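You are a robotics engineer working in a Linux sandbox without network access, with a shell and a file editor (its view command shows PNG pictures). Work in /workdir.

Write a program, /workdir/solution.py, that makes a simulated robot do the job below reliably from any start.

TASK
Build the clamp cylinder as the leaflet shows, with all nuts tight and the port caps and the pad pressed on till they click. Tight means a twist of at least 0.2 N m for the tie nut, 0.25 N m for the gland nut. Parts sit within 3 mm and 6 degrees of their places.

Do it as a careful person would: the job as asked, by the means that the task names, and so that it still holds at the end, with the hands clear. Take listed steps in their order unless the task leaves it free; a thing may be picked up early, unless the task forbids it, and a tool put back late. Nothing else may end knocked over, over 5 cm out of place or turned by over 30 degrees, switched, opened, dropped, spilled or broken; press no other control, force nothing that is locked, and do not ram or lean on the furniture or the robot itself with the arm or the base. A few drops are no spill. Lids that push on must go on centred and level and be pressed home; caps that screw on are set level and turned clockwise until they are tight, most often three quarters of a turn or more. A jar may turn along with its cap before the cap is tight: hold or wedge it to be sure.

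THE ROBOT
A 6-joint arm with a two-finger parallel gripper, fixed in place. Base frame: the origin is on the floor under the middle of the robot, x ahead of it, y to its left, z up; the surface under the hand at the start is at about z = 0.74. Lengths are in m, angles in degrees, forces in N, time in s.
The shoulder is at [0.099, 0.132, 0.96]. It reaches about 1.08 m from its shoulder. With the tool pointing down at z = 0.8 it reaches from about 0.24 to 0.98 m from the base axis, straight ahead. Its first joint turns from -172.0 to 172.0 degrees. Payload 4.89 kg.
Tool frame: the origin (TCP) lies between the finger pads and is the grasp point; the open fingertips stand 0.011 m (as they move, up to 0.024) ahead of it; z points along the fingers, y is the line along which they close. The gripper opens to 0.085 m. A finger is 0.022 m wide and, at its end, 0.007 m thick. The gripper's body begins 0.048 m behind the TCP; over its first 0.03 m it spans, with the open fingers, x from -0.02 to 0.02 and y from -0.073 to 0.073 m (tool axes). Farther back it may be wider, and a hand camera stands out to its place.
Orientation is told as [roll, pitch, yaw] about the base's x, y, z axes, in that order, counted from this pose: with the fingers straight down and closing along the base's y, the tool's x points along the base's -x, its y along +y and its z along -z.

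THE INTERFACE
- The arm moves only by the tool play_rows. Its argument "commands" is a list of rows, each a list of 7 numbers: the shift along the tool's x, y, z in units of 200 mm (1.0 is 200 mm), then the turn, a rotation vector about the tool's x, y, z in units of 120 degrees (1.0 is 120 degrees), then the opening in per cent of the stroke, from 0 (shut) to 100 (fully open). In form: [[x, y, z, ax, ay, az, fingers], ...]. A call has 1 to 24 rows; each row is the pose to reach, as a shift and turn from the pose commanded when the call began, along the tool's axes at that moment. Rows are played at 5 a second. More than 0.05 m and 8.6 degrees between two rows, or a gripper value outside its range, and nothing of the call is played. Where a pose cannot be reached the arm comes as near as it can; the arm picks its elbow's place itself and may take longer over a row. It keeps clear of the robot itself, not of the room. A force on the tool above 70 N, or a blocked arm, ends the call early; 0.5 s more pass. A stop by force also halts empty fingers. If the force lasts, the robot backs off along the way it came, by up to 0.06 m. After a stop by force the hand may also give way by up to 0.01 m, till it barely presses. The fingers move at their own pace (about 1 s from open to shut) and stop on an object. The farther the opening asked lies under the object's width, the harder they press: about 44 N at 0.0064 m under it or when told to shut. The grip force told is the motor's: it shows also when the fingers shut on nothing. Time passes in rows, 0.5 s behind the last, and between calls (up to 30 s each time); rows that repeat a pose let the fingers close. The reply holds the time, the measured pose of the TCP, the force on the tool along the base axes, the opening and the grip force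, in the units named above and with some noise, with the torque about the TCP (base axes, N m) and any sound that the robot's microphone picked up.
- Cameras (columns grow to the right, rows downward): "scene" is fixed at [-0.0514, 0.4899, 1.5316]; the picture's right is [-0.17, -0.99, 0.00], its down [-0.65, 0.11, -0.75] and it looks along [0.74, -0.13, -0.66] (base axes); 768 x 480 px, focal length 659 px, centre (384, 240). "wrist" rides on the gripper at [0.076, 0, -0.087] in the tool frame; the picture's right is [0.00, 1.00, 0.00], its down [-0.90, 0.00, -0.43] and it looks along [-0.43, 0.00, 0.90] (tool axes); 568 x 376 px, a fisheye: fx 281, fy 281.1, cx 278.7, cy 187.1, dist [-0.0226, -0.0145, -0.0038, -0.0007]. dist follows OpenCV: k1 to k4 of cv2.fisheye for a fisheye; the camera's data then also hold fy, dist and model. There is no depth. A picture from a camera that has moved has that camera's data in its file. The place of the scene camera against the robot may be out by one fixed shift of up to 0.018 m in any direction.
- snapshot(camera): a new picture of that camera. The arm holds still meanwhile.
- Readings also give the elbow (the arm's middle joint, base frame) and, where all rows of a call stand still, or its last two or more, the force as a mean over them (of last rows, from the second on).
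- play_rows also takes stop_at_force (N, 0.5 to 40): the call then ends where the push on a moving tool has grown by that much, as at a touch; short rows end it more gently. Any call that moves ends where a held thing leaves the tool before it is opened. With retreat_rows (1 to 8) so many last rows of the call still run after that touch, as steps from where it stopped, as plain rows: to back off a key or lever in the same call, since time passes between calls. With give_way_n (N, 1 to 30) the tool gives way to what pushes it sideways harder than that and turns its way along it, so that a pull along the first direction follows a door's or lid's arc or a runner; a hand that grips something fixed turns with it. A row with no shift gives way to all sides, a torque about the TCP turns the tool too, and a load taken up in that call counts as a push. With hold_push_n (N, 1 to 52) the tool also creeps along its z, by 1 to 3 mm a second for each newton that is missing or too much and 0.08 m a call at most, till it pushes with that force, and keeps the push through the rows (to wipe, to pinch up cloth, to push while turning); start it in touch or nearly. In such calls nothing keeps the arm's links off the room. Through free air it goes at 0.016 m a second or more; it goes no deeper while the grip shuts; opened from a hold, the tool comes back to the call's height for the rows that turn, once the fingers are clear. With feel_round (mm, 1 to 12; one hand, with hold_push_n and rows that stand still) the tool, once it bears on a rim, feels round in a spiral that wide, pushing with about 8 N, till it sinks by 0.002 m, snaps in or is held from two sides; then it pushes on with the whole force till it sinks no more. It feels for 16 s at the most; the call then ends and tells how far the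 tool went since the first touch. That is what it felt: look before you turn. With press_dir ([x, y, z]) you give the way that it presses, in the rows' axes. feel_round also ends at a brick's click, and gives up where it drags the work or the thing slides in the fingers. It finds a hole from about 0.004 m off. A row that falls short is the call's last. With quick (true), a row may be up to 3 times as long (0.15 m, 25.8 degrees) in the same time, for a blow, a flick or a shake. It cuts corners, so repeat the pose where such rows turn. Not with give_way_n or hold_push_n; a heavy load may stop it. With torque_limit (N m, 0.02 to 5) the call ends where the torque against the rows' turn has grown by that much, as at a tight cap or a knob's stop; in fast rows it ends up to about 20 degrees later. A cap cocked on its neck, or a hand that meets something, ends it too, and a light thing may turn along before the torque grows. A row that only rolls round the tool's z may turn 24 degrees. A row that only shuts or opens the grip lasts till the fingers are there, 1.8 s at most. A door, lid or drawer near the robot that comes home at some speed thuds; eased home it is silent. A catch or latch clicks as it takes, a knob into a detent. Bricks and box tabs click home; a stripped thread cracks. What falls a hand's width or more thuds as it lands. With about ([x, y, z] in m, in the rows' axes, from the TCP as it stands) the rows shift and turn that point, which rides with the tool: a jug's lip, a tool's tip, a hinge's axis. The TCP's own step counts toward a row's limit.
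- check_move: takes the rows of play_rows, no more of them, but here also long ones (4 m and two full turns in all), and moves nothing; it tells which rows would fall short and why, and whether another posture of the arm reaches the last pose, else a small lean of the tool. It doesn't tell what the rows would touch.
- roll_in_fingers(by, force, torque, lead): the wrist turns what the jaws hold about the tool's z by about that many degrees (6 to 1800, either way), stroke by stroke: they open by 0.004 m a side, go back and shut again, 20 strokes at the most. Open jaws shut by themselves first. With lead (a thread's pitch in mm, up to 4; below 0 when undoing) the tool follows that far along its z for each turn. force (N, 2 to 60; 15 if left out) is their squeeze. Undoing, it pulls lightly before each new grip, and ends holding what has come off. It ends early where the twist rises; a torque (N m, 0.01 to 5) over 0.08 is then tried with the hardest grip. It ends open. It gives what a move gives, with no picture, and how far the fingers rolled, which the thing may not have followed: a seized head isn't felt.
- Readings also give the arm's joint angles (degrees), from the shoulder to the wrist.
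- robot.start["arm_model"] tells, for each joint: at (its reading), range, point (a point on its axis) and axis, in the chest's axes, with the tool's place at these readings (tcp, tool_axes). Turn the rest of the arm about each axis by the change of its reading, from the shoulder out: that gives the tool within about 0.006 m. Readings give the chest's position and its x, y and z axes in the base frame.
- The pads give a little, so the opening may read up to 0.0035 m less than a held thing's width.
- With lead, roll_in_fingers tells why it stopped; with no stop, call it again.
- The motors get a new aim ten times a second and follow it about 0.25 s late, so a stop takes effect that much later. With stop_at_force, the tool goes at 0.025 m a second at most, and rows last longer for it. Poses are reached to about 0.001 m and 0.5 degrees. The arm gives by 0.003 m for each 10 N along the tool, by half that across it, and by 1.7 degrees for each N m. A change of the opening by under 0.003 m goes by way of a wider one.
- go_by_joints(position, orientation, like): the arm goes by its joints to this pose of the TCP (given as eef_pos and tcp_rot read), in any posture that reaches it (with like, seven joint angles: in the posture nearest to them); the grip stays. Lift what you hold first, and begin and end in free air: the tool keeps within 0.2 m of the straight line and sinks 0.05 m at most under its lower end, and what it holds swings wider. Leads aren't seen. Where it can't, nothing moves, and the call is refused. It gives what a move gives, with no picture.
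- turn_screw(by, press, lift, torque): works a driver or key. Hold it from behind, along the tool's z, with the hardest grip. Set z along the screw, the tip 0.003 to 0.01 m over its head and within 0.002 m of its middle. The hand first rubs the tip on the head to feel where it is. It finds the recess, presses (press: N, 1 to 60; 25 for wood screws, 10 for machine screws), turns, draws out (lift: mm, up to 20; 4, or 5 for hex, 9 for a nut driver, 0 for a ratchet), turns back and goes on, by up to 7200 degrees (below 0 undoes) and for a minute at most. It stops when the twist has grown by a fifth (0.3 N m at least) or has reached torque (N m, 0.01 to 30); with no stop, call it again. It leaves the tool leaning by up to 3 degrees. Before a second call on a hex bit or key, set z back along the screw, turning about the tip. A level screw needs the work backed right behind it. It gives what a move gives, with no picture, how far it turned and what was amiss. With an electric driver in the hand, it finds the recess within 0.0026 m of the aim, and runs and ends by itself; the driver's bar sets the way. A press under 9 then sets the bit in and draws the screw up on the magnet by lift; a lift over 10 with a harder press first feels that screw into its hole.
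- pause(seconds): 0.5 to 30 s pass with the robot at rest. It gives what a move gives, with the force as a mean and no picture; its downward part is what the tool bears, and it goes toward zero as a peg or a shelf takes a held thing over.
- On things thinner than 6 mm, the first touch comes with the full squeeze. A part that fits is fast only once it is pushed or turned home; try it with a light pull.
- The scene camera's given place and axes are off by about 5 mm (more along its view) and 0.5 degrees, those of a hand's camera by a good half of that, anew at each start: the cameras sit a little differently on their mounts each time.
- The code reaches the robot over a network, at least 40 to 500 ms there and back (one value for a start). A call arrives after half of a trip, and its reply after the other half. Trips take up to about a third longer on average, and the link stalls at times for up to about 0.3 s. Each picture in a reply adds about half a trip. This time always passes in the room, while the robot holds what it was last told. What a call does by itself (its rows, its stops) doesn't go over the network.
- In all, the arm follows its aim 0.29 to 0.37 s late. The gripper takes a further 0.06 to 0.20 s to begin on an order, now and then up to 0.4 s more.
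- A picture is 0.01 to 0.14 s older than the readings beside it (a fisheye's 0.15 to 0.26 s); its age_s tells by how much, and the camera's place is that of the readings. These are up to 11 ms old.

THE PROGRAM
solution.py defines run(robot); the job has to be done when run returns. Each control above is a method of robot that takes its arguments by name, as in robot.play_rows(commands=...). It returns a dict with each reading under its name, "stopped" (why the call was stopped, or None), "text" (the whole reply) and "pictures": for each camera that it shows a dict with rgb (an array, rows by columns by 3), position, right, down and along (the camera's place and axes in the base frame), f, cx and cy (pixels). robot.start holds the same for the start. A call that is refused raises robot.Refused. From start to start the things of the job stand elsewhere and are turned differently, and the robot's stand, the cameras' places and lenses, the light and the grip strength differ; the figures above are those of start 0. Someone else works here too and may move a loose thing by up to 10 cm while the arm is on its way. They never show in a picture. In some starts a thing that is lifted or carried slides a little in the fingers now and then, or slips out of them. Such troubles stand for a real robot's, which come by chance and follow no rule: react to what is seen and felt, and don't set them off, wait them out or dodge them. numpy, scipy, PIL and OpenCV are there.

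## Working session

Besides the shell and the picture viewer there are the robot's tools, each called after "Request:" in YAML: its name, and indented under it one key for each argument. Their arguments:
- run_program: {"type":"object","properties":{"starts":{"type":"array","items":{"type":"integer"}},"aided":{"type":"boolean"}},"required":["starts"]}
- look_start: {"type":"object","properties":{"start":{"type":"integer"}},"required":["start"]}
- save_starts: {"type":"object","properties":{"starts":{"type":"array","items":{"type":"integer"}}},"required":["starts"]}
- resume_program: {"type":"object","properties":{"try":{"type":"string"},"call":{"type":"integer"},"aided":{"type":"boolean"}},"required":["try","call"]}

Start 0 reads:
t: 0.0
eef_pos: [0.6126, -0.022, 1.033]
tcp_rot: [0.0, 0.0, 0.0]
force: [0.5, 0.7, 0.5]
ft_torque: [0.0, 0.01, -0.02]
finger_gap: 0.0853
gripper_force: 0.0
joint angles: [-16.3, 8.0, 0.0, 97.7, 105.7, 90.0, -16.3]
elbow: [0.121, -0.0106, 1.3852]
chest position: [0.0001, 0.0, 0.96]
chest axes: [[1.0, 0.0002, 0.0], [-0.0002, 1.0, 0.0], [0.0, 0.0, 1.0]]
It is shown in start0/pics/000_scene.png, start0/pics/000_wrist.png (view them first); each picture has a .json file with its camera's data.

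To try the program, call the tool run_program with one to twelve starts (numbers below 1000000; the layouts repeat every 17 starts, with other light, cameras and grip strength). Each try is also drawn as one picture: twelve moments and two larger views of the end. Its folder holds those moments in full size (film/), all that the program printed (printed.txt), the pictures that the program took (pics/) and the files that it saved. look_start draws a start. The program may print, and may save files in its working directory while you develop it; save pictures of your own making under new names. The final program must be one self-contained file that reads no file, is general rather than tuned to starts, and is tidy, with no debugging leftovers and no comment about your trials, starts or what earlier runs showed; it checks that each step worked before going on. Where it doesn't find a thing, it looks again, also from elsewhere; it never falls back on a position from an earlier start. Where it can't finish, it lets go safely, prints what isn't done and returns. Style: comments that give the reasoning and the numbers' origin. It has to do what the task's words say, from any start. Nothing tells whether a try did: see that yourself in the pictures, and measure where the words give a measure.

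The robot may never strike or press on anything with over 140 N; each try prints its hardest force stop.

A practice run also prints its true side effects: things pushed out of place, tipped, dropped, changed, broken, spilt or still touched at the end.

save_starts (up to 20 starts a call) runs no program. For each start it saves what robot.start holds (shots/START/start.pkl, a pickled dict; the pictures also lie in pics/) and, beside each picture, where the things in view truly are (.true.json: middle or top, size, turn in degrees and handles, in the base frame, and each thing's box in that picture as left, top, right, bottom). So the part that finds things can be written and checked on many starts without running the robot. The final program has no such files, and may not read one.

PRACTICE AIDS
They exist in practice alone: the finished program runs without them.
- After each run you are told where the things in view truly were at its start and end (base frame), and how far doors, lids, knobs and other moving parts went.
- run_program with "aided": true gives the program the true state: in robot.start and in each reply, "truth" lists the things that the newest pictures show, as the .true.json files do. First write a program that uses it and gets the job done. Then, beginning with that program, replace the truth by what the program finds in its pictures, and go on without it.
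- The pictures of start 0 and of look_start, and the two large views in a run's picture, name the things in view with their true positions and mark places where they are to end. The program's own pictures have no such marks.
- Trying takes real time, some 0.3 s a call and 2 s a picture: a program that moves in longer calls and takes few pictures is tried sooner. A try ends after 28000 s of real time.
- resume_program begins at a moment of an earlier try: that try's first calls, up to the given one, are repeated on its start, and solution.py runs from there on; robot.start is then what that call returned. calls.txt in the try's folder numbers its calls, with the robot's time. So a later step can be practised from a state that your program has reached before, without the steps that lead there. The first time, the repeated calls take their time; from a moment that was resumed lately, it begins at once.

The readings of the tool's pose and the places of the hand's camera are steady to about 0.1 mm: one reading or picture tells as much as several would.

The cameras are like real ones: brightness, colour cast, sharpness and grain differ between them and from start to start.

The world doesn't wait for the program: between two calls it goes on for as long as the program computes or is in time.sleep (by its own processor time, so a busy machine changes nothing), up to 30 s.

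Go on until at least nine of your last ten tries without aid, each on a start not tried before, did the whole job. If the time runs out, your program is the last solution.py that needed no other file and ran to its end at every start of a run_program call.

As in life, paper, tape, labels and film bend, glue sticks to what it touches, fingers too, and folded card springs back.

```bash
cd /workdir; ls -laR . | head -50; cat start0/pics/*.json; nproc; free -g; python3 -c "import cv2, scipy, numpy; print(cv2.__version__, scipy.__version__, numpy.__version__)"; pip list 2>/dev/null
```

```text
.:
total 16
drwxr-xr-x  4 agent agent 4096 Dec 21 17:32 .
drwxr-xr-x 22 root  root  4096 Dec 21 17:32 ..
drwxr-xr-x  2 agent agent 4096 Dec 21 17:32 pics
drwxr-xr-x  3 agent agent 4096 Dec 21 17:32 start0

./pics:
total 8
drwxr-xr-x 2 agent agent 4096 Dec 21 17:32 .
drwxr-xr-x 4 agent agent 4096 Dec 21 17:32 ..

./start0:
total 12
drwxr-xr-x 3 agent agent 4096 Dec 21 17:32 .
drwxr-xr-x 4 agent agent 4096 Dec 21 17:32 ..
drwxr-xr-x 2 agent agent 4096 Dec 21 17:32 pics

./start0/pics:
total 836
drwxr-xr-x 2 agent agent   4096 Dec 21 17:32 .
drwxr-xr-x 3 agent agent   4096 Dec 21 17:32 ..
-rw-r--r-- 1 agent agent    199 Jan  1  1970 000_scene.json
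-rw-r--r-- 1 agent agent 549716 Jan  1  1970 000_scene.png
-rw-r--r-- 1 agent agent    273 Jan  1  1970 000_wrist.json
-rw-r--r-- 1 agent agent 284511 Jan  1  1970 000_wrist.png
{"position": [-0.0514, 0.4899, 1.5316], "right": [-0.1683, -0.9857, 0.0], "down": [-0.6531, 0.1115, -0.749], "along": [0.7383, -0.1261, -0.6626], "f": 659.4, "cx": 384.0, "cy": 240.0, "age_s": 0.078}{"position": [0.5367, -0.0218, 1.1197], "right": [-0.0011, 1.0, 0.0014], "down": [0.9023, 0.0004, 0.431], "along": [0.431, 0.0017, -0.9023], "f": 281.0, "cx": 278.7, "cy": 187.1, "fy": 281.1, "dist": [-0.0226, -0.0145, -0.0038, -0.0007], "model": "fisheye", "age_s": 0.188}2
               total        used        free      shared  buff/cache   available
Mem:               3           0           3           0           0           3
Swap:              0           0           0
4.12.0 1.16.1 2.3.5
```

View /workdir/start0/pics/000_scene.png

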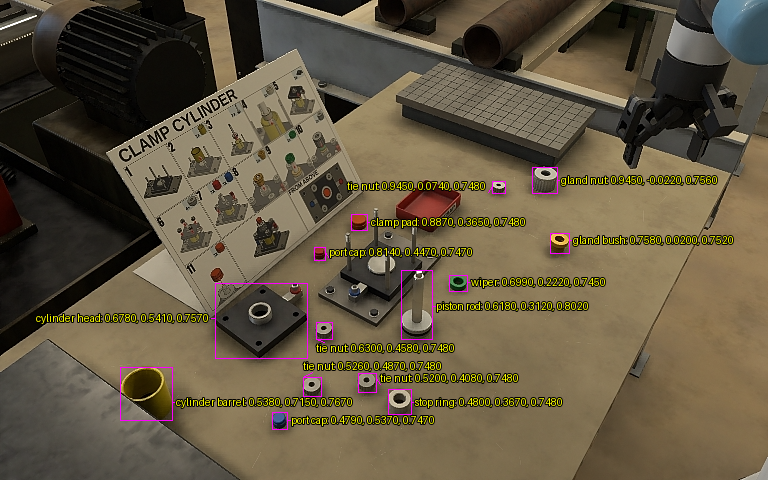

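View /workdir/start0/pics/000_wrist.png

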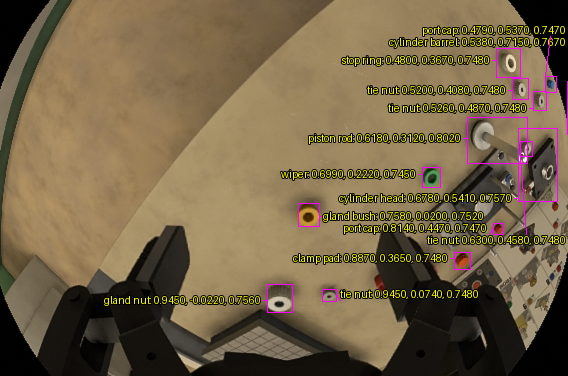

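Request:
save_starts:
  starts: [0,1,2,3,4,5,6,7,8,9,10,11,12,13,14,15,16]

```text
shots/0: start.pkl, pics/000_scene.true.json, pics/000_wrist.true.json
shots/1: start.pkl, pics/000_scene.true.json, pics/000_wrist.true.json
shots/2: start.pkl, pics/000_scene.true.json, pics/000_wrist.true.json
shots/3: start.pkl, pics/000_scene.true.json, pics/000_wrist.true.json
shots/4: start.pkl, pics/000_scene.true.json, pics/000_wrist.true.json
shots/5: start.pkl, pics/000_scene.true.json, pics/000_wrist.true.json
shots/6: start.pkl, pics/000_scene.true.json, pics/000_wrist.true.json
shots/7: start.pkl, pics/000_scene.true.json, pics/000_wrist.true.json
shots/8: start.pkl, pics/000_scene.true.json, pics/000_wrist.true.json
shots/9: start.pkl, pics/000_scene.true.json, pics/000_wrist.true.json
shots/10: start.pkl, pics/000_scene.true.json, pics/000_wrist.true.json
shots/11: start.pkl, pics/000_scene.true.json, pics/000_wrist.true.json
shots/12: start.pkl, pics/000_scene.true.json, pics/000_wrist.true.json
shots/13: start.pkl, pics/000_scene.true.json, pics/000_wrist.true.json
shots/14: start.pkl, pics/000_scene.true.json, pics/000_wrist.true.json
shots/15: start.pkl, pics/000_scene.true.json, pics/000_wrist.true.json
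shots/16: start.pkl, pics/000_scene.true.json, pics/000_wrist.true.json
```

```bash
cd /workdir; ls -R shots | head -30; ls pics | head; cat shots/0/*.true.json shots/0/pics/*.true.json 2>/dev/null
```

```text
shots:
0
1
10
11
12
13
14
15
16
2
3
4
5
6
7
8
9

shots/0:
pics
start.pkl

shots/0/pics:
000_scene.json
000_scene.png
000_scene.true.json
000_wrist.json
000_wrist.png
000_wrist.true.json
{"time_s": 0.0, "things": [{"name": "cylinder barrel", "centre": [0.538, 0.715, 0.767], "size": [0.058, 0.058, 0.055], "yaw": -56.0, "tilt": 0, "foot_top_z": [0.74, 0.795], "box": [120, 367, 172, 420]}, {"name": "piston rod", "centre": [0.618, 0.312, 0.802], "size": [0.049, 0.049, 0.125], "yaw": 96.0, "tilt": 0, "foot_top_z": [0.74, 0.865], "box": [401, 270, 432, 339]}, {"name": "stop ring", "centre": [0.48, 0.367, 0.748], "size": [0.032, 0.032, 0.016], "yaw": 134.0, "tilt": 0, "foot_top_z": [0.74, 0.756], "box": [388, 389, 411, 414]}, {"name": "cylinder head", "centre": [0.678, 0.541, 0.757], "size": [0.136, 0.102, 0.034], "yaw": -50.0, "tilt": 0, "foot_top_z": [0.74, 0.774], "box": [215, 283, 307, 358]}, {"name": "gland bush", "centre": [0.758, 0.02, 0.752], "size": [0.033, 0.033, 0.024], "yaw": -40.0, "tilt": 0, "foot_top_z": [0.74, 0.764], "box": [550, 233, 569, 253]}, {"name": "wiper", "centre": [0.699, 0.222, 0.745], "size": [0.029, 0.029, 0.011], "yaw": 161.0, "tilt": 0, "foot_top_z": [0.74, 0.751], "box": [449, 275, 467, 291]}, {"name": "tie nut", "centre": [0.526, 0.487, 0.748], "size": [0.026, 0.026, 0.015], "yaw": -128.0, "tilt": 0, "foot_top_z": [0.74, 0.755], "box": [303, 377, 321, 396]}, {"name": "tie nut", "centre": [0.63, 0.458, 0.748], "size": [0.026, 0.026, 0.015], "yaw": -46.0, "tilt": 0, "foot_top_z": [0.74, 0.755], "box": [316, 322, 332, 339]}, {"name": "tie nut",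 "centre": [0.945, 0.074, 0.748], "size": [0.026, 0.026, 0.015], "yaw": 120.0, "tilt": 0, "foot_top_z": [0.74, 0.755], "box": [492, 181, 505, 193]}, {"name": "tie nut", "centre": [0.52, 0.408, 0.748], "size": [0.026, 0.026, 0.015], "yaw": 148.0, "tilt": 0, "foot_top_z": [0.74, 0.755], "box": [358, 373, 376, 392]}, {"name": "port cap", "centre": [0.479, 0.537, 0.747], "size": [0.019, 0.019, 0.014], "yaw": 31.0, "tilt": 0, "foot_top_z": [0.74, 0.755], "box": [272, 412, 287, 429]}, {"name": "port cap", "centre": [0.814, 0.447, 0.747], "size": [0.019, 0.019, 0.014], "yaw": 78.0, "tilt": 0, "foot_top_z": [0.74, 0.755], "box": [314, 247, 325, 260]}, {"name": "gland nut", "centre": [0.945, -0.022, 0.756], "size": [0.046, 0.046, 0.032], "yaw": 70.0, "tilt": 0, "foot_top_z": [0.74, 0.772], "box": [532, 167, 557, 193]}, {"name": "clamp pad", "centre": [0.887, 0.365, 0.748], "size": [0.03, 0.03, 0.016], "yaw": -18.0, "tilt": 0, "foot_top_z": [0.74, 0.757], "box": [351, 214, 367, 230]}]}{"time_s": 0.0, "things": [{"name": "cylinder barrel", "centre": [0.538, 0.715, 0.767], "size": [0.058, 0.058, 0.055], "yaw": -56.0, "tilt": 0, "foot_top_z": [0.74, 0.795], "box": [567, 113, 574, 134]}, {"name": "piston rod", "centre": [0.618, 0.312, 0.802], "size": [0.049, 0.049, 0.125], "yaw": 96.0, "tilt": 0, "foot_top_z": [0.74, 0.865], "box": [467, 117, 527, 163]}, {"name": "stop ring", "centre": [0.48, 0.367, 0.748], "size": [0.032, 0.032, 0.016], "yaw": 134.0, "tilt": 0, "foot_top_z": [0.74, 0.756], "box": [496, 48, 520, 77]}, {"name": "cylinder head", "centre": [0.678, 0.541, 0.757], "size": [0.136, 0.102, 0.034], "yaw": -50.0, "tilt": 0, "foot_top_z": [0.74, 0.774], "box": [518, 128, 557, 201]}, {"name": "gland bush", "centre": [0.758, 0.02, 0.752], "size": [0.033, 0.033, 0.024], "yaw": -40.0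, "tilt": 0, "foot_top_z": [0.74, 0.764], "box": [298, 203, 319, 226]}, {"name": "wiper", "centre": [0.699, 0.222, 0.745], "size": [0.029, 0.029, 0.011], "yaw": 161.0, "tilt": 0, "foot_top_z": [0.74, 0.751], "box": [422, 167, 440, 187]}, {"name": "tie nut", "centre": [0.526, 0.487, 0.748], "size": [0.026, 0.026, 0.015], "yaw": -128.0, "tilt": 0, "foot_top_z": [0.74, 0.755], "box": [533, 91, 546, 110]}, {"name": "tie nut", "centre": [0.63, 0.458, 0.748], "size": [0.026, 0.026, 0.015], "yaw": -46.0, "tilt": 0, "foot_top_z": [0.74, 0.755], "box": [520, 141, 532, 156]}, {"name": "tie nut", "centre": [0.945, 0.074, 0.748], "size": [0.026, 0.026, 0.015], "yaw": 120.0, "tilt": 0, "foot_top_z": [0.74, 0.755], "box": [322, 289, 336, 301]}, {"name": "tie nut", "centre": [0.52, 0.408, 0.748], "size": [0.026, 0.026, 0.015], "yaw": 148.0, "tilt": 0, "foot_top_z": [0.74, 0.755], "box": [512, 78, 528, 99]}, {"name": "port cap", "centre": [0.479, 0.537, 0.747], "size": [0.019, 0.019, 0.014], "yaw": 31.0, "tilt": 0, "foot_top_z": [0.74, 0.755], "box": [545, 76, 556, 92]}, {"name": "port cap", "centre": [0.814, 0.447, 0.747], "size": [0.019, 0.019, 0.014], "yaw": 78.0, "tilt": 0, "foot_top_z": [0.74, 0.755], "box": [493, 223, 503, 234]}, {"name": "gland nut", "centre": [0.945, -0.022, 0.756], "size": [0.046, 0.046, 0.032], "yaw": 70.0, "tilt": 0, "foot_top_z": [0.74, 0.772], "box": [267, 284, 292, 312]}, {"name": "clamp pad", "centre": [0.887, 0.365, 0.748], "size": [0.03, 0.03, 0.016], "yaw": -18.0, "tilt": 0, "foot_top_z": [0.74, 0.757], "box": [454, 252, 470, 269]}]}
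```

```bash
cd /workdir; mkdir -p dev v; python3 - <<'E'
import pickle, json, cv2, numpy as np
s=pickle.load(open('shots/0/start.pkl','rb'))
for k,v in s.items():
    if k=='pictures':
        for c,p in v.items(): print(c,{a:(b if a!='rgb' else b.shape) for a,b in p.items()})
    else: print(k,v)
ims=[cv2.imread(f'shots/{i}/pics/000_scene.png') for i in range(17)]
for j in range(0,17,4):
    g=ims[j:j+4]
    while len(g)<4: g.append(np.zeros_like(ims[0]))
    cv2.imwrite(f'v/m{j}.png',np.vstack([np.hstack(g[:2]),np.hstack(g[2:])]))
cv2.imwrite('v/a.png',cv2.resize(ims[0][40:320,90:400],None,fx=4,fy=4,interpolation=cv2.INTER_CUBIC))
E
```

```text
stopped None
text t: 0.0
eef_pos: [0.6126, -0.022, 1.033]
tcp_rot: [0.0, 0.0, 0.0]
force: [0.5, 0.7, 0.5]
ft_torque: [0.0, 0.01, -0.02]
finger_gap: 0.0853
gripper_force: 0.0
joint angles: [-16.3, 8.0, 0.0, 97.7, 105.7, 90.0, -16.3]
elbow: [0.121, -0.0106, 1.3852]
chest position: [0.0001, 0.0, 0.96]
chest axes: [[1.0, 0.0002, 0.0], [-0.0002, 1.0, 0.0], [0.0, 0.0, 1.0]]
t 0.0
eef_pos [0.6126, -0.022, 1.033]
tcp_rot [0.0, 0.0, 0.0]
force [0.5, 0.7, 0.5]
ft_torque [0.0, 0.01, -0.02]
finger_gap 0.0853
gripper_force 0.0
joint angles [-16.3, 8.0, 0.0, 97.7, 105.7, 90.0, -16.3]
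elbow [0.121, -0.0106, 1.3852]
chest position [0.0001, 0.0, 0.96]
chest axes [[1.0, 0.0002, 0.0], [-0.0002, 1.0, 0.0], [0.0, 0.0, 1.0]]
scene {'position': array([-0.0514,  0.4899,  1.5316]), 'right': array([-0.1683, -0.9857,  0.    ]), 'down': array([-0.6531,  0.1115, -0.749 ]), 'along': array([ 0.7383, -0.1261, -0.6626]), 'f': 659.4, 'cx': 384.0, 'cy': 240.0, 'age_s': 0.078, 'rgb': (480, 768, 3)}
wrist {'position': array([ 0.5367, -0.0218,  1.1197]), 'right': array([-0.0011,  1.    ,  0.0014]), 'down': array([9.023e-01, 4.000e-04, 4.310e-01]), 'along': array([ 0.431 ,  0.0017, -0.9023]), 'f': 281.0, 'cx': 278.7, 'cy': 187.1, 'fy': 281.1, 'dist': array([-0.0226, -0.0145, -0.0038, -0.0007]), 'model': 'fisheye', 'age_s': 0.188, 'rgb': (376, 568, 3)}
arm_model {'at': [-16.32, 7.98, 0.0, 97.67, 105.67, 89.99, -16.33], 'range': [[-170.0, 170.0], [-95.0, 112.0], [0.0, 0.0], [2.0, 164.0], [-66.0, 273.0], [-170.0, 170.0], [-175.0, 175.0]], 'point': [[0.06, 0.0, 0.0], [0.0988, 0.1324, 0.0], [0.0988, 0.1324, 0.0], [0.1186, -0.0099, 0.4209], [0.4808, -0.1159, 0.3151], [0.5165, 0.006, 0.3151], [0.6125, -0.0221, 0.2152]], 'axis': [[0.0, 0.0, 1.0], [0.281, 0.9597, 0.0], [0.0, 0.0, 0.0], [0.281, 0.9597, 0.0], [-0.281, -0.9597, 0.0], [-0.9597, 0.281, -0.0003], [0.0003, 0.0, -1.0]], 'slides': [False, False, False, False, False, False, False], 'tcp': [0.6126, -0.0221, 0.0731], 'tool_axes': [[-1.0, -0.0002, -0.0003], [-0.0002, 1.0, 0.0], [0.0003, 0.0, -1.0]]}
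```

View /workdir/v/a.png

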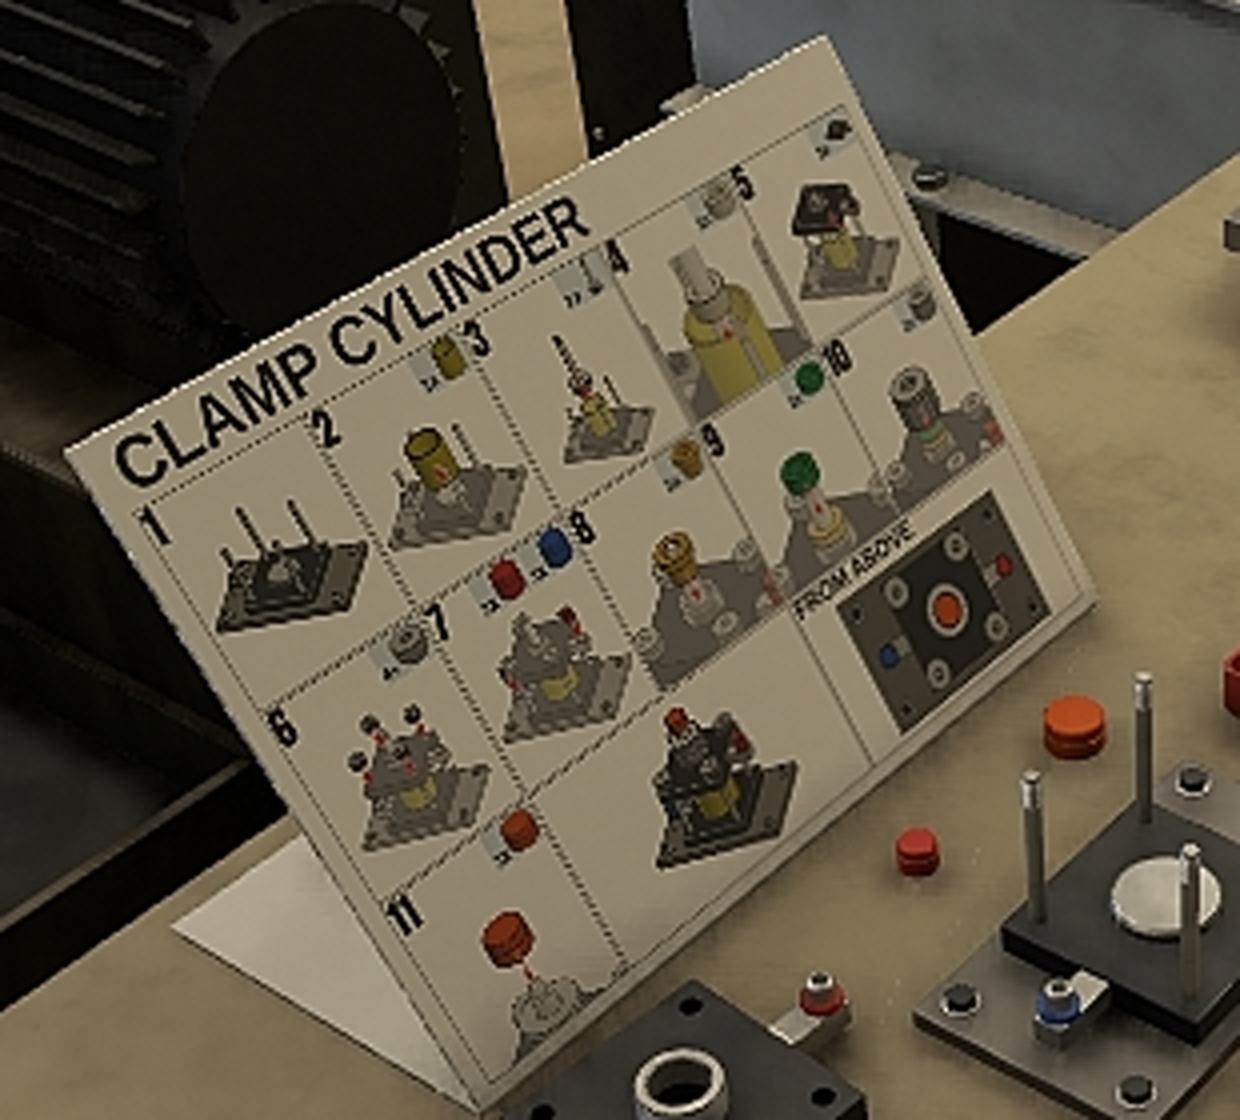

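View /workdir/v/m0.png

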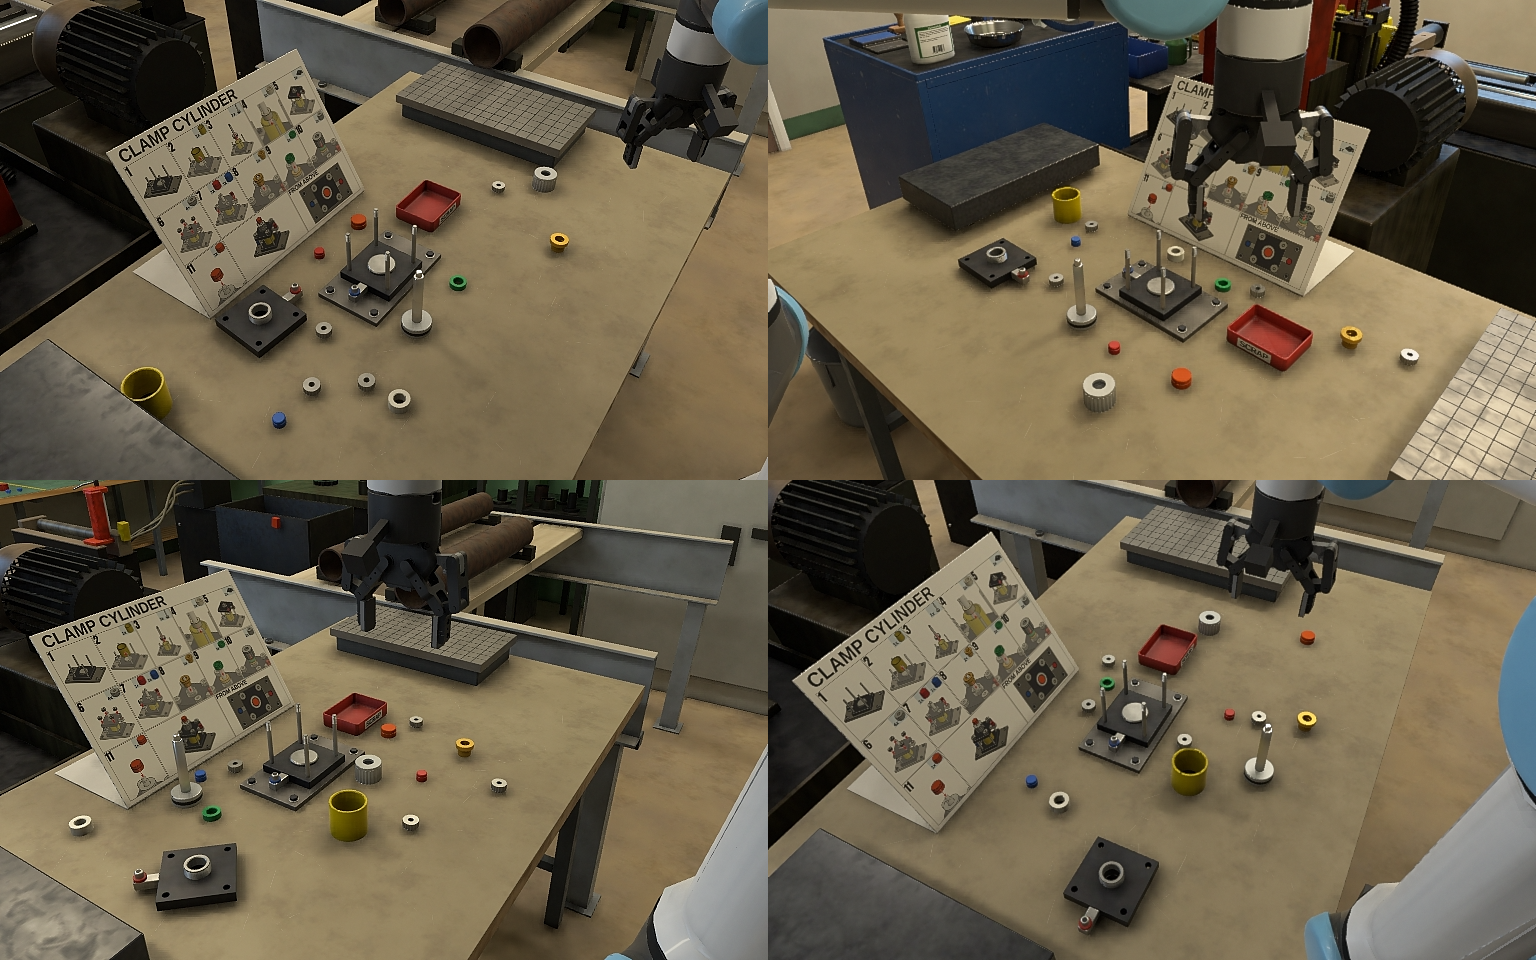

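View /workdir/v/m4.png

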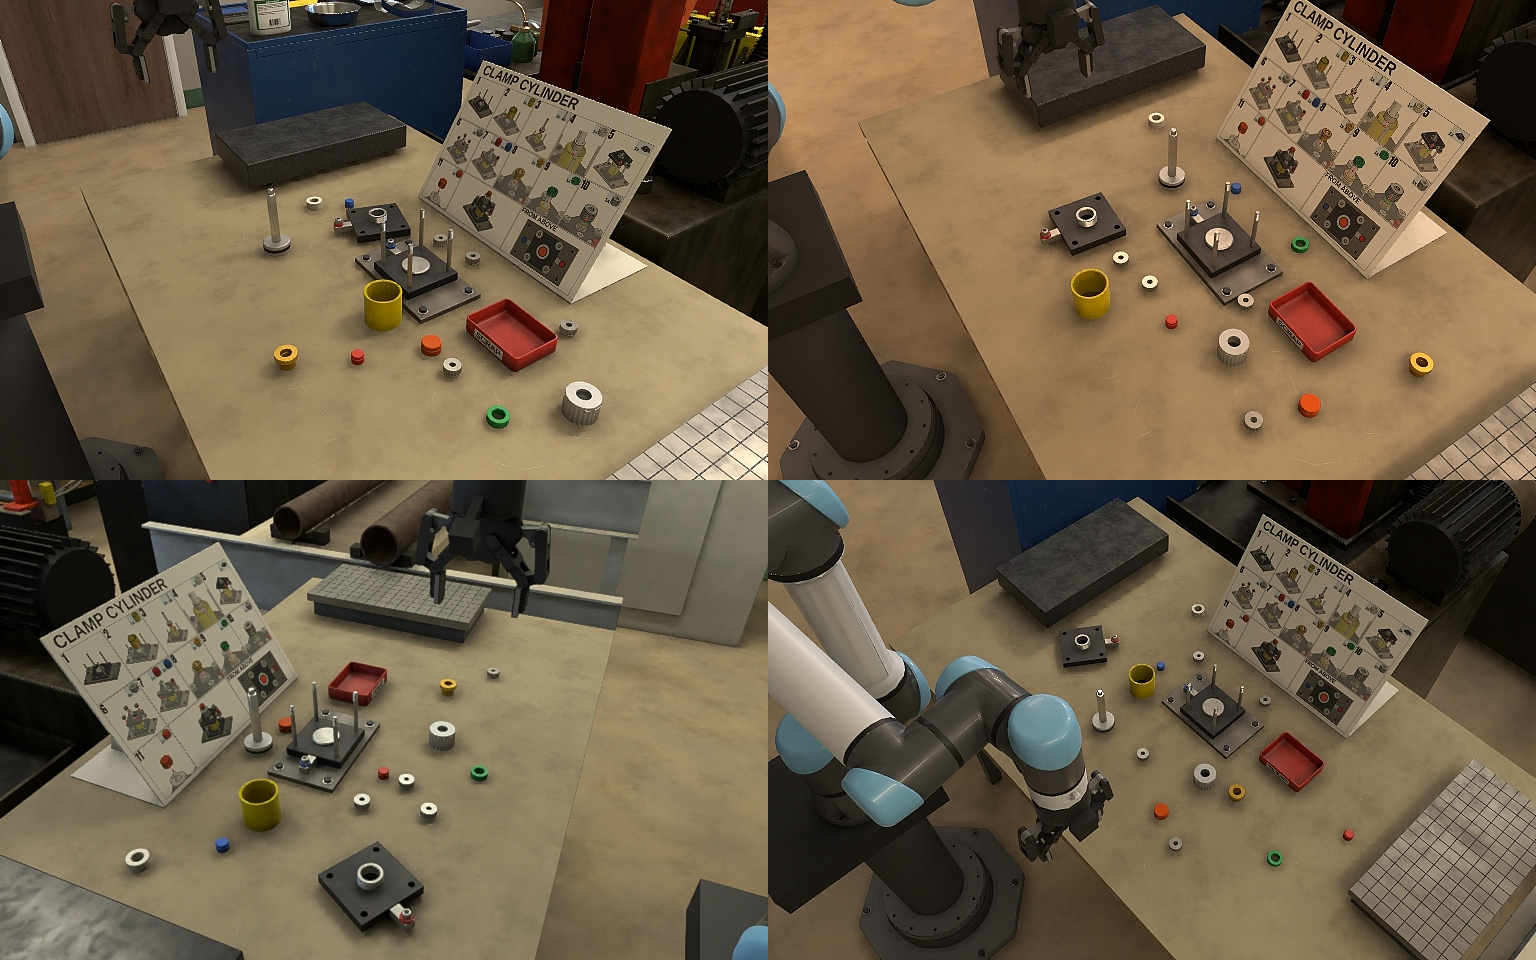

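View /workdir/v/m8.png

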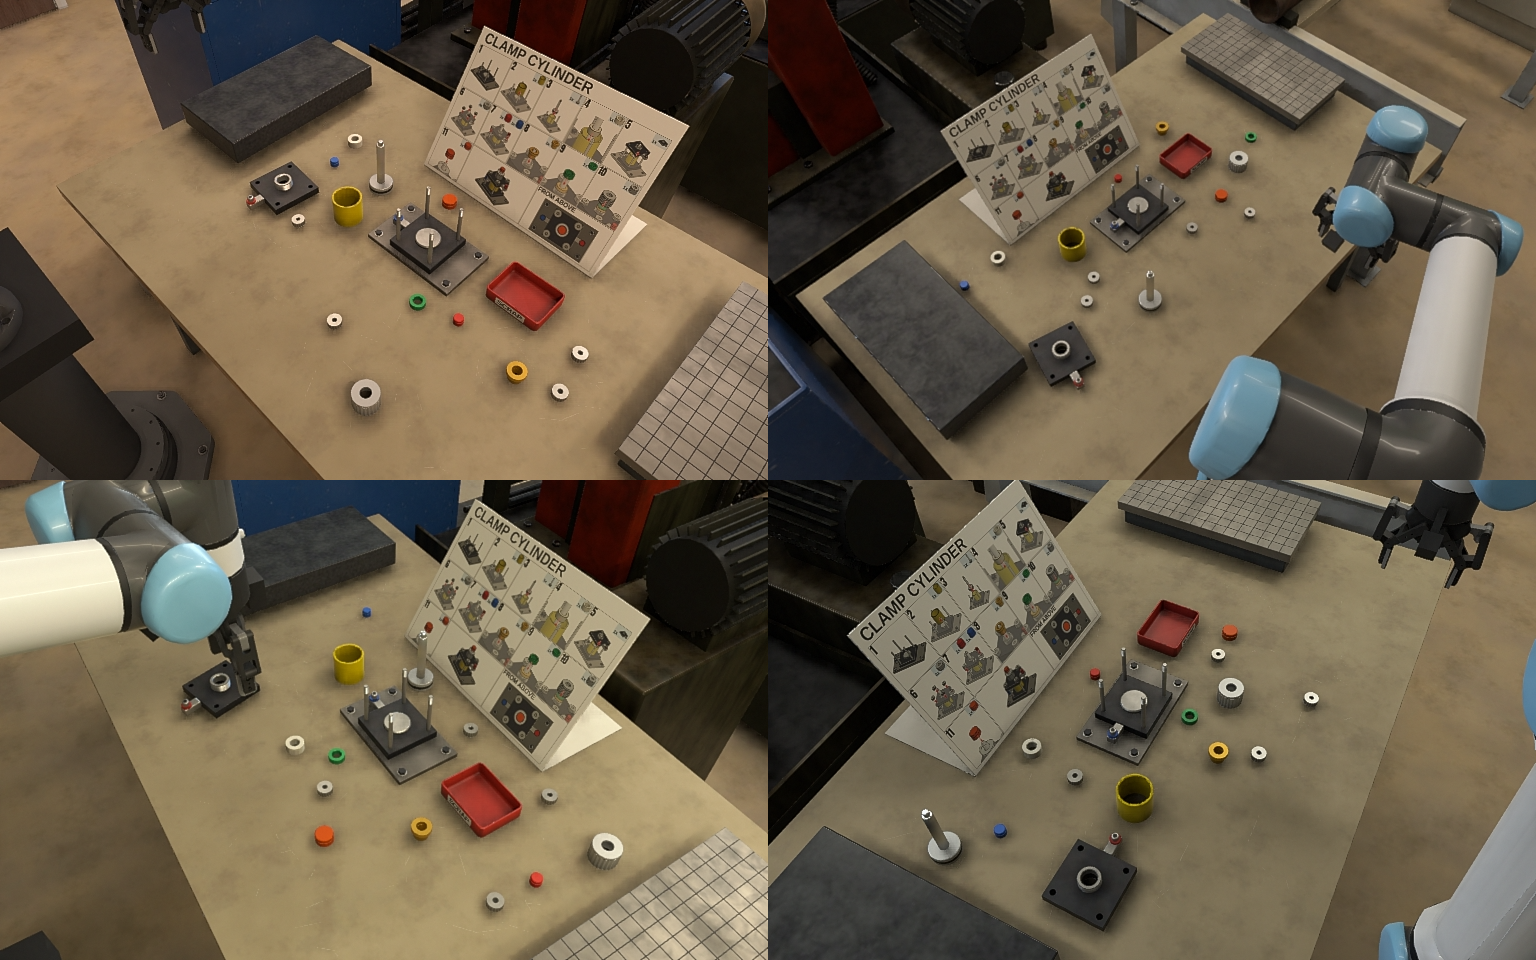

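View /workdir/v/m12.png

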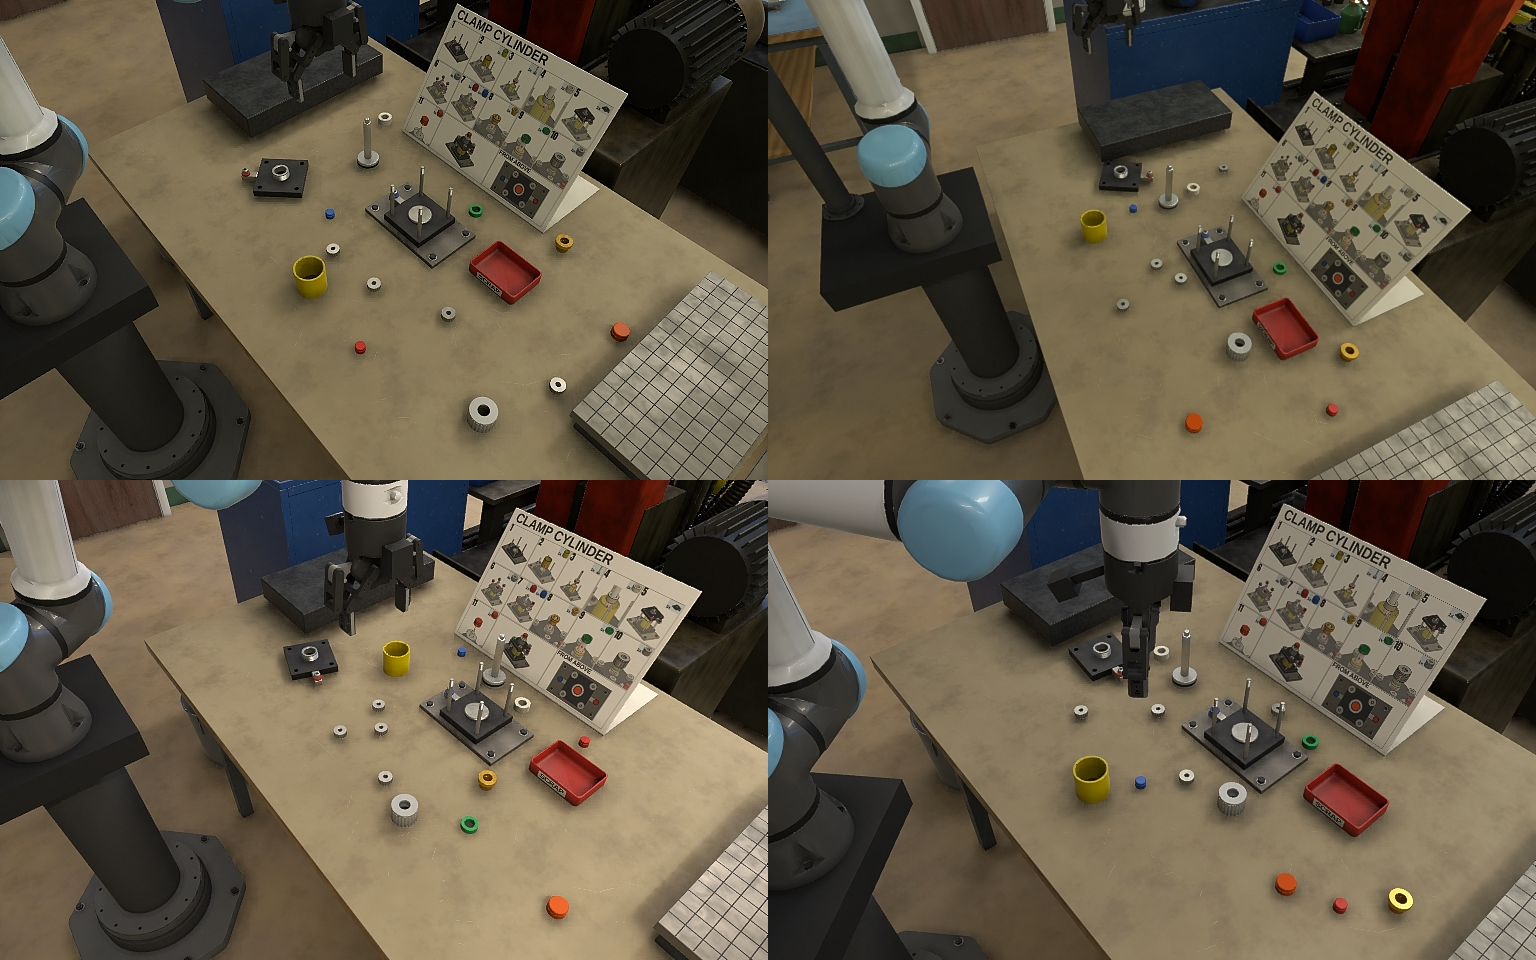

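```bash
cd /workdir; python3 - <<'E'
import pickle, json, numpy as np
for i in range(17):
    s=pickle.load(open(f'shots/{i}/start.pkl','rb'))
    T={}
    for c in ('scene','wrist'):
        for t in json.load(open(f'shots/{i}/pics/000_{c}.true.json'))['things']:
            T[(t['name'],tuple(t['centre']))]=t
    P=np.array([t['centre'] for t in T.values()])
    r=np.hypot(P[:,0]-.06,P[:,1])
    print(i,len(T),s['eef_pos'],s['tcp_rot'],s['chest position'],np.round(s['pictures']['scene']['position'],2),s['pictures']['scene']['f'],'r %.2f %.2f'%(r.min(),r.max()),'x',P[:,0].min(),P[:,0].max(),'y',P[:,1].min(),P[:,1].max(), set(t['foot_top_z'][0] for t in T.values()), set(t['tilt'] for t in T.values()))
    print('    ',sorted(set((t['name'][-6:],)+tuple(t['size']) for t in T.values())))
E
```

```text
0 14 [0.6126, -0.022, 1.033] [0.0, 0.0, 0.0] [0.0001, 0.0, 0.96] [-0.05  0.49  1.53] 659.4 r 0.56 0.90 x 0.479 0.945 y -0.022 0.715 {0.74} {0}
     [('barrel', 0.058, 0.058, 0.055), ('d bush', 0.033, 0.033, 0.024), ('ie nut', 0.026, 0.026, 0.015), ('mp pad', 0.03, 0.03, 0.016), ('nd nut', 0.046, 0.046, 0.032), ('on rod', 0.049, 0.049, 0.125), ('p ring', 0.032, 0.032, 0.016), ('r head', 0.136, 0.102, 0.034), ('rt cap', 0.019, 0.019, 0.014), ('wiper', 0.029, 0.029, 0.011)]
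1 15 [0.2218, -0.518, 1.1165] [0.0, 0.0, 0.0] [0.0001, -0.0001, 0.9599] [-0.3  -0.39  1.42] 631.6 r 0.45 0.89 x 0.334 0.851 y -0.826 -0.178 {0.74} {0}
     [('barrel', 0.058, 0.058, 0.055), ('d bush', 0.033, 0.033, 0.024), ('ie nut', 0.026, 0.026, 0.015), ('mp pad', 0.03, 0.03, 0.016), ('nd nut', 0.046, 0.046, 0.032), ('on rod', 0.049, 0.049, 0.125), ('p ring', 0.032, 0.032, 0.016), ('p tray', 0.11, 0.085, 0.028), ('r head', 0.136, 0.102, 0.034), ('rt cap', 0.019, 0.019, 0.014), ('wiper', 0.029, 0.029, 0.011)]
2 14 [0.138, 0.4435, 1.1102] [0.0, 0.0, 0.0] [0.0, -0.0002, 0.96] [-0.47  0.09  1.38] 659.2 r 0.52 0.91 x -0.03 0.524 y 0.412 0.907 {0.74} {0}
     [('barrel', 0.058, 0.058, 0.055), ('d bush', 0.033, 0.033, 0.024), ('ie nut', 0.026, 0.026, 0.015), ('mp pad', 0.03, 0.03, 0.016), ('nd nut', 0.046, 0.046, 0.032), ('on rod', 0.049, 0.049, 0.125), ('p ring', 0.032, 0.032, 0.016), ('r head', 0.136, 0.102, 0.034), ('rt cap', 0.019, 0.019, 0.014), ('wiper', 0.029, 0.029, 0.011)]
3 15 [0.3387, 0.3664, 1.0743] [0.0, 0.0, 0.0] [0.0001, 0.0001, 0.96] [-0.29  0.22  1.53] 584.2 r 0.42 0.81 x 0.019 0.7 y 0.291 0.693 {0.74} {0}
     [('barrel', 0.058, 0.058, 0.055), ('d bush', 0.033, 0.033, 0.024), ('ie nut', 0.026, 0.026, 0.015), ('mp pad', 0.03, 0.03, 0.016), ('nd nut', 0.046, 0.046, 0.032), ('on rod', 0.049, 0.049, 0.125), ('p ring', 0.032, 0.032, 0.016), ('p tray', 0.11, 0.085, 0.028), ('r head', 0.136, 0.102, 0.034), ('rt cap', 0.019, 0.019, 0.014), ('wiper', 0.029, 0.029, 0.011)]
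4 14 [0.2305, 0.3941, 1.0932] [0.0, 0.0, 0.0] [0.0001, 0.0, 0.9598] [1.09 0.19 1.34] 594.9 r 0.54 0.99 x 0.115 0.779 y 0.403 0.786 {0.74} {0}
     [('barrel', 0.058, 0.058, 0.055), ('d bush', 0.033, 0.033, 0.024), ('ie nut', 0.026, 0.026, 0.015), ('mp pad', 0.03, 0.03, 0.016), ('nd nut', 0.046, 0.046, 0.032), ('on rod', 0.049, 0.049, 0.125), ('p ring', 0.032, 0.032, 0.016), ('r head', 0.136, 0.102, 0.034), ('rt cap', 0.019, 0.019, 0.014), ('wiper', 0.029, 0.029, 0.011)]
5 14 [0.2017, 0.4907, 1.0473] [0.0, 0.0, 0.0] [0.0001, 0.0001, 0.9599] [0.95 0.19 1.6 ] 659.4 r 0.52 1.03 x 0.039 0.723 y 0.435 0.792 {0.74} {0}
     [('barrel', 0.058, 0.058, 0.055), ('d bush', 0.033, 0.033, 0.024), ('ie nut', 0.026, 0.026, 0.015), ('mp pad', 0.03, 0.03, 0.016), ('nd nut', 0.046, 0.046, 0.032), ('on rod', 0.049, 0.049, 0.125), ('p ring', 0.032, 0.032, 0.016), ('r head', 0.136, 0.102, 0.034), ('rt cap', 0.019, 0.019, 0.014), ('wiper', 0.029, 0.029, 0.011)]
6 14 [0.1777, 0.4558, 1.115] [0.0, 0.0, 0.0] [-0.0001, -0.0002, 0.9599] [-0.48  0.31  1.42] 627.4 r 0.51 0.85 x -0.057 0.634 y 0.456 0.844 {0.74} {0}
     [('barrel', 0.058, 0.058, 0.055), ('d bush', 0.033, 0.033, 0.024), ('ie nut', 0.026, 0.026, 0.015), ('mp pad', 0.03, 0.03, 0.016), ('nd nut', 0.046, 0.046, 0.032), ('on rod', 0.049, 0.049, 0.125), ('p ring', 0.032, 0.032, 0.016), ('r head', 0.136, 0.102, 0.034), ('rt cap', 0.019, 0.019, 0.014), ('wiper', 0.029, 0.029, 0.011)]
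7 14 [0.5232, 0.2003, 1.059] [0.0, 0.0, 0.0] [-0.0, -0.0001, 0.9603] [0.9  0.03 1.95] 659.4 r 0.51 0.96 x 0.051 0.763 y 0.397 0.861 {0.74} {0}
     [('barrel', 0.058, 0.058, 0.055), ('d bush', 0.033, 0.033, 0.024), ('ie nut', 0.026, 0.026, 0.015), ('mp pad', 0.03, 0.03, 0.016), ('nd nut', 0.046, 0.046, 0.032), ('on rod', 0.049, 0.049, 0.125), ('p ring', 0.032, 0.032, 0.016), ('r head', 0.136, 0.102, 0.034), ('rt cap', 0.019, 0.019, 0.014), ('wiper', 0.029, 0.029, 0.011)]
8 14 [-0.0189, 0.5063, 1.0649] [0.0, 0.0, 0.0] [0.0, 0.0001, 0.9601] [0.86 0.12 1.59] 584.1 r 0.56 0.97 x 0.112 0.776 y 0.374 0.787 {0.74} {0}
     [('barrel', 0.058, 0.058, 0.055), ('d bush', 0.033, 0.033, 0.024), ('ie nut', 0.026, 0.026, 0.015), ('mp pad', 0.03, 0.03, 0.016), ('nd nut', 0.046, 0.046, 0.032), ('on rod', 0.049, 0.049, 0.125), ('p ring', 0.032, 0.032, 0.016), ('r head', 0.136, 0.102, 0.034), ('rt cap', 0.019, 0.019, 0.014), ('wiper', 0.029, 0.029, 0.011)]
9 14 [0.4117, 0.2486, 1.0534] [0.0, 0.0, 0.0] [-0.0001, -0.0, 0.96] [-0.26  0.06  1.98] 659.4 r 0.56 1.02 x -0.024 0.747 y 0.527 0.855 {0.74} {0}
     [('barrel', 0.058, 0.058, 0.055), ('d bush', 0.033, 0.033, 0.024), ('ie nut', 0.026, 0.026, 0.015), ('mp pad', 0.03, 0.03, 0.016), ('nd nut', 0.046, 0.046, 0.032), ('on rod', 0.049, 0.049, 0.125), ('p ring', 0.032, 0.032, 0.016), ('r head', 0.136, 0.102, 0.034), ('rt cap', 0.019, 0.019, 0.014), ('wiper', 0.029, 0.029, 0.011)]
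10 14 [0.5, 0.2019, 1.0448] [0.0, 0.0, 0.0] [-0.0001, 0.0001, 0.9598] [ 0.32 -0.42  1.61] 659.4 r 0.50 1.00 x 0.532 0.903 y -0.157 0.542 {0.74} {0}
     [('barrel', 0.058, 0.058, 0.055), ('d bush', 0.033, 0.033, 0.024), ('ie nut', 0.026, 0.026, 0.015), ('mp pad', 0.03, 0.03, 0.016), ('nd nut', 0.046, 0.046, 0.032), ('on rod', 0.049, 0.049, 0.125), ('p ring', 0.032, 0.032, 0.016), ('r head', 0.136, 0.102, 0.034), ('rt cap', 0.019, 0.019, 0.014), ('wiper', 0.029, 0.029, 0.011)]
11 14 [0.5382, 0.3149, 1.0446] [0.0, -0.1, 0.1] [-0.0, -0.0001, 0.9601] [-0.28  0.33  1.67] 659.4 r 0.52 0.83 x -0.039 0.578 y 0.398 0.8 {0.74} {0}
     [('barrel', 0.058, 0.058, 0.055), ('d bush', 0.033, 0.033, 0.024), ('ie nut', 0.026, 0.026, 0.015), ('mp pad', 0.03, 0.03, 0.016), ('nd nut', 0.046, 0.046, 0.032), ('on rod', 0.049, 0.049, 0.125), ('p ring', 0.032, 0.032, 0.016), ('r head', 0.136, 0.102, 0.034), ('rt cap', 0.019, 0.019, 0.014), ('wiper', 0.029, 0.029, 0.011)]
12 14 [0.2835, 0.4516, 1.1326] [0.0, 0.0, 0.0] [-0.0002, 0.0, 0.96] [0.88 0.04 1.62] 581.8 r 0.44 0.99 x 0.034 0.746 y 0.348 0.788 {0.74} {0}
     [('barrel', 0.058, 0.058, 0.055), ('d bush', 0.033, 0.033, 0.024), ('ie nut', 0.026, 0.026, 0.015), ('mp pad', 0.03, 0.03, 0.016), ('nd nut', 0.046, 0.046, 0.032), ('on rod', 0.049, 0.049, 0.125), ('p ring', 0.032, 0.032, 0.016), ('r head', 0.136, 0.102, 0.034), ('rt cap', 0.019, 0.019, 0.014), ('wiper', 0.029, 0.029, 0.011)]
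13 14 [-0.0359, 0.4839, 1.0839] [0.0, 0.0, 0.0] [-0.0001, 0.0001, 0.96] [0.95 0.16 1.57] 481.2 r 0.37 0.92 x 0.023 0.751 y 0.33 0.741 {0.74} {0}
     [('barrel', 0.058, 0.058, 0.055), ('d bush', 0.033, 0.033, 0.024), ('ie nut', 0.026, 0.026, 0.015), ('mp pad', 0.03, 0.03, 0.016), ('nd nut', 0.046, 0.046, 0.032), ('on rod', 0.049, 0.049, 0.125), ('p ring', 0.032, 0.032, 0.016), ('r head', 0.136, 0.102, 0.034), ('rt cap', 0.019, 0.019, 0.014), ('wiper', 0.029, 0.029, 0.011)]
14 14 [0.4576, 0.4424, 1.0765] [0.0, 0.0, 0.0] [-0.0001, -0.0001, 0.96] [0.96 0.07 1.5 ] 531.8 r 0.51 0.99 x 0.141 0.831 y 0.417 0.799 {0.74} {0}
     [('barrel', 0.058, 0.058, 0.055), ('d bush', 0.033, 0.033, 0.024), ('ie nut', 0.026, 0.026, 0.015), ('mp pad', 0.03, 0.03, 0.016), ('nd nut', 0.046, 0.046, 0.032), ('on rod', 0.049, 0.049, 0.125), ('p ring', 0.032, 0.032, 0.016), ('r head', 0.136, 0.102, 0.034), ('rt cap', 0.019, 0.019, 0.014), ('wiper', 0.029, 0.029, 0.011)]
15 14 [0.5526, 0.0921, 1.1018] [0.0, 0.0, 0.0] [-0.0001, -0.0001, 0.9601] [ 0.62 -0.46  1.56] 621.2 r 0.44 0.86 x 0.406 0.923 y 0.003 0.543 {0.74} {0}
     [('barrel', 0.058, 0.058, 0.055), ('d bush', 0.033, 0.033, 0.024), ('ie nut', 0.026, 0.026, 0.015), ('mp pad', 0.03, 0.03, 0.016), ('nd nut', 0.046, 0.046, 0.032), ('on rod', 0.049, 0.049, 0.125), ('p ring', 0.032, 0.032, 0.016), ('r head', 0.136, 0.102, 0.034), ('rt cap', 0.019, 0.019, 0.014), ('wiper', 0.029, 0.029, 0.011)]
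16 14 [0.3586, -0.5103, 1.0861] [0.0, 0.0, 0.0] [0.0, -0.0001, 0.96] [0.19 0.52 1.46] 626.4 r 0.31 0.88 x 0.366 0.837 y -0.544 0.166 {0.74} {0}
     [('barrel', 0.058, 0.058, 0.055), ('d bush', 0.033, 0.033, 0.024), ('ie nut', 0.026, 0.026, 0.015), ('mp pad', 0.03, 0.03, 0.016), ('nd nut', 0.046, 0.046, 0.032), ('on rod', 0.049, 0.049, 0.125), ('p ring', 0.032, 0.032, 0.016), ('r head', 0.136, 0.102, 0.034), ('rt cap', 0.019, 0.019, 0.014), ('wiper', 0.029, 0.029, 0.011)]
```

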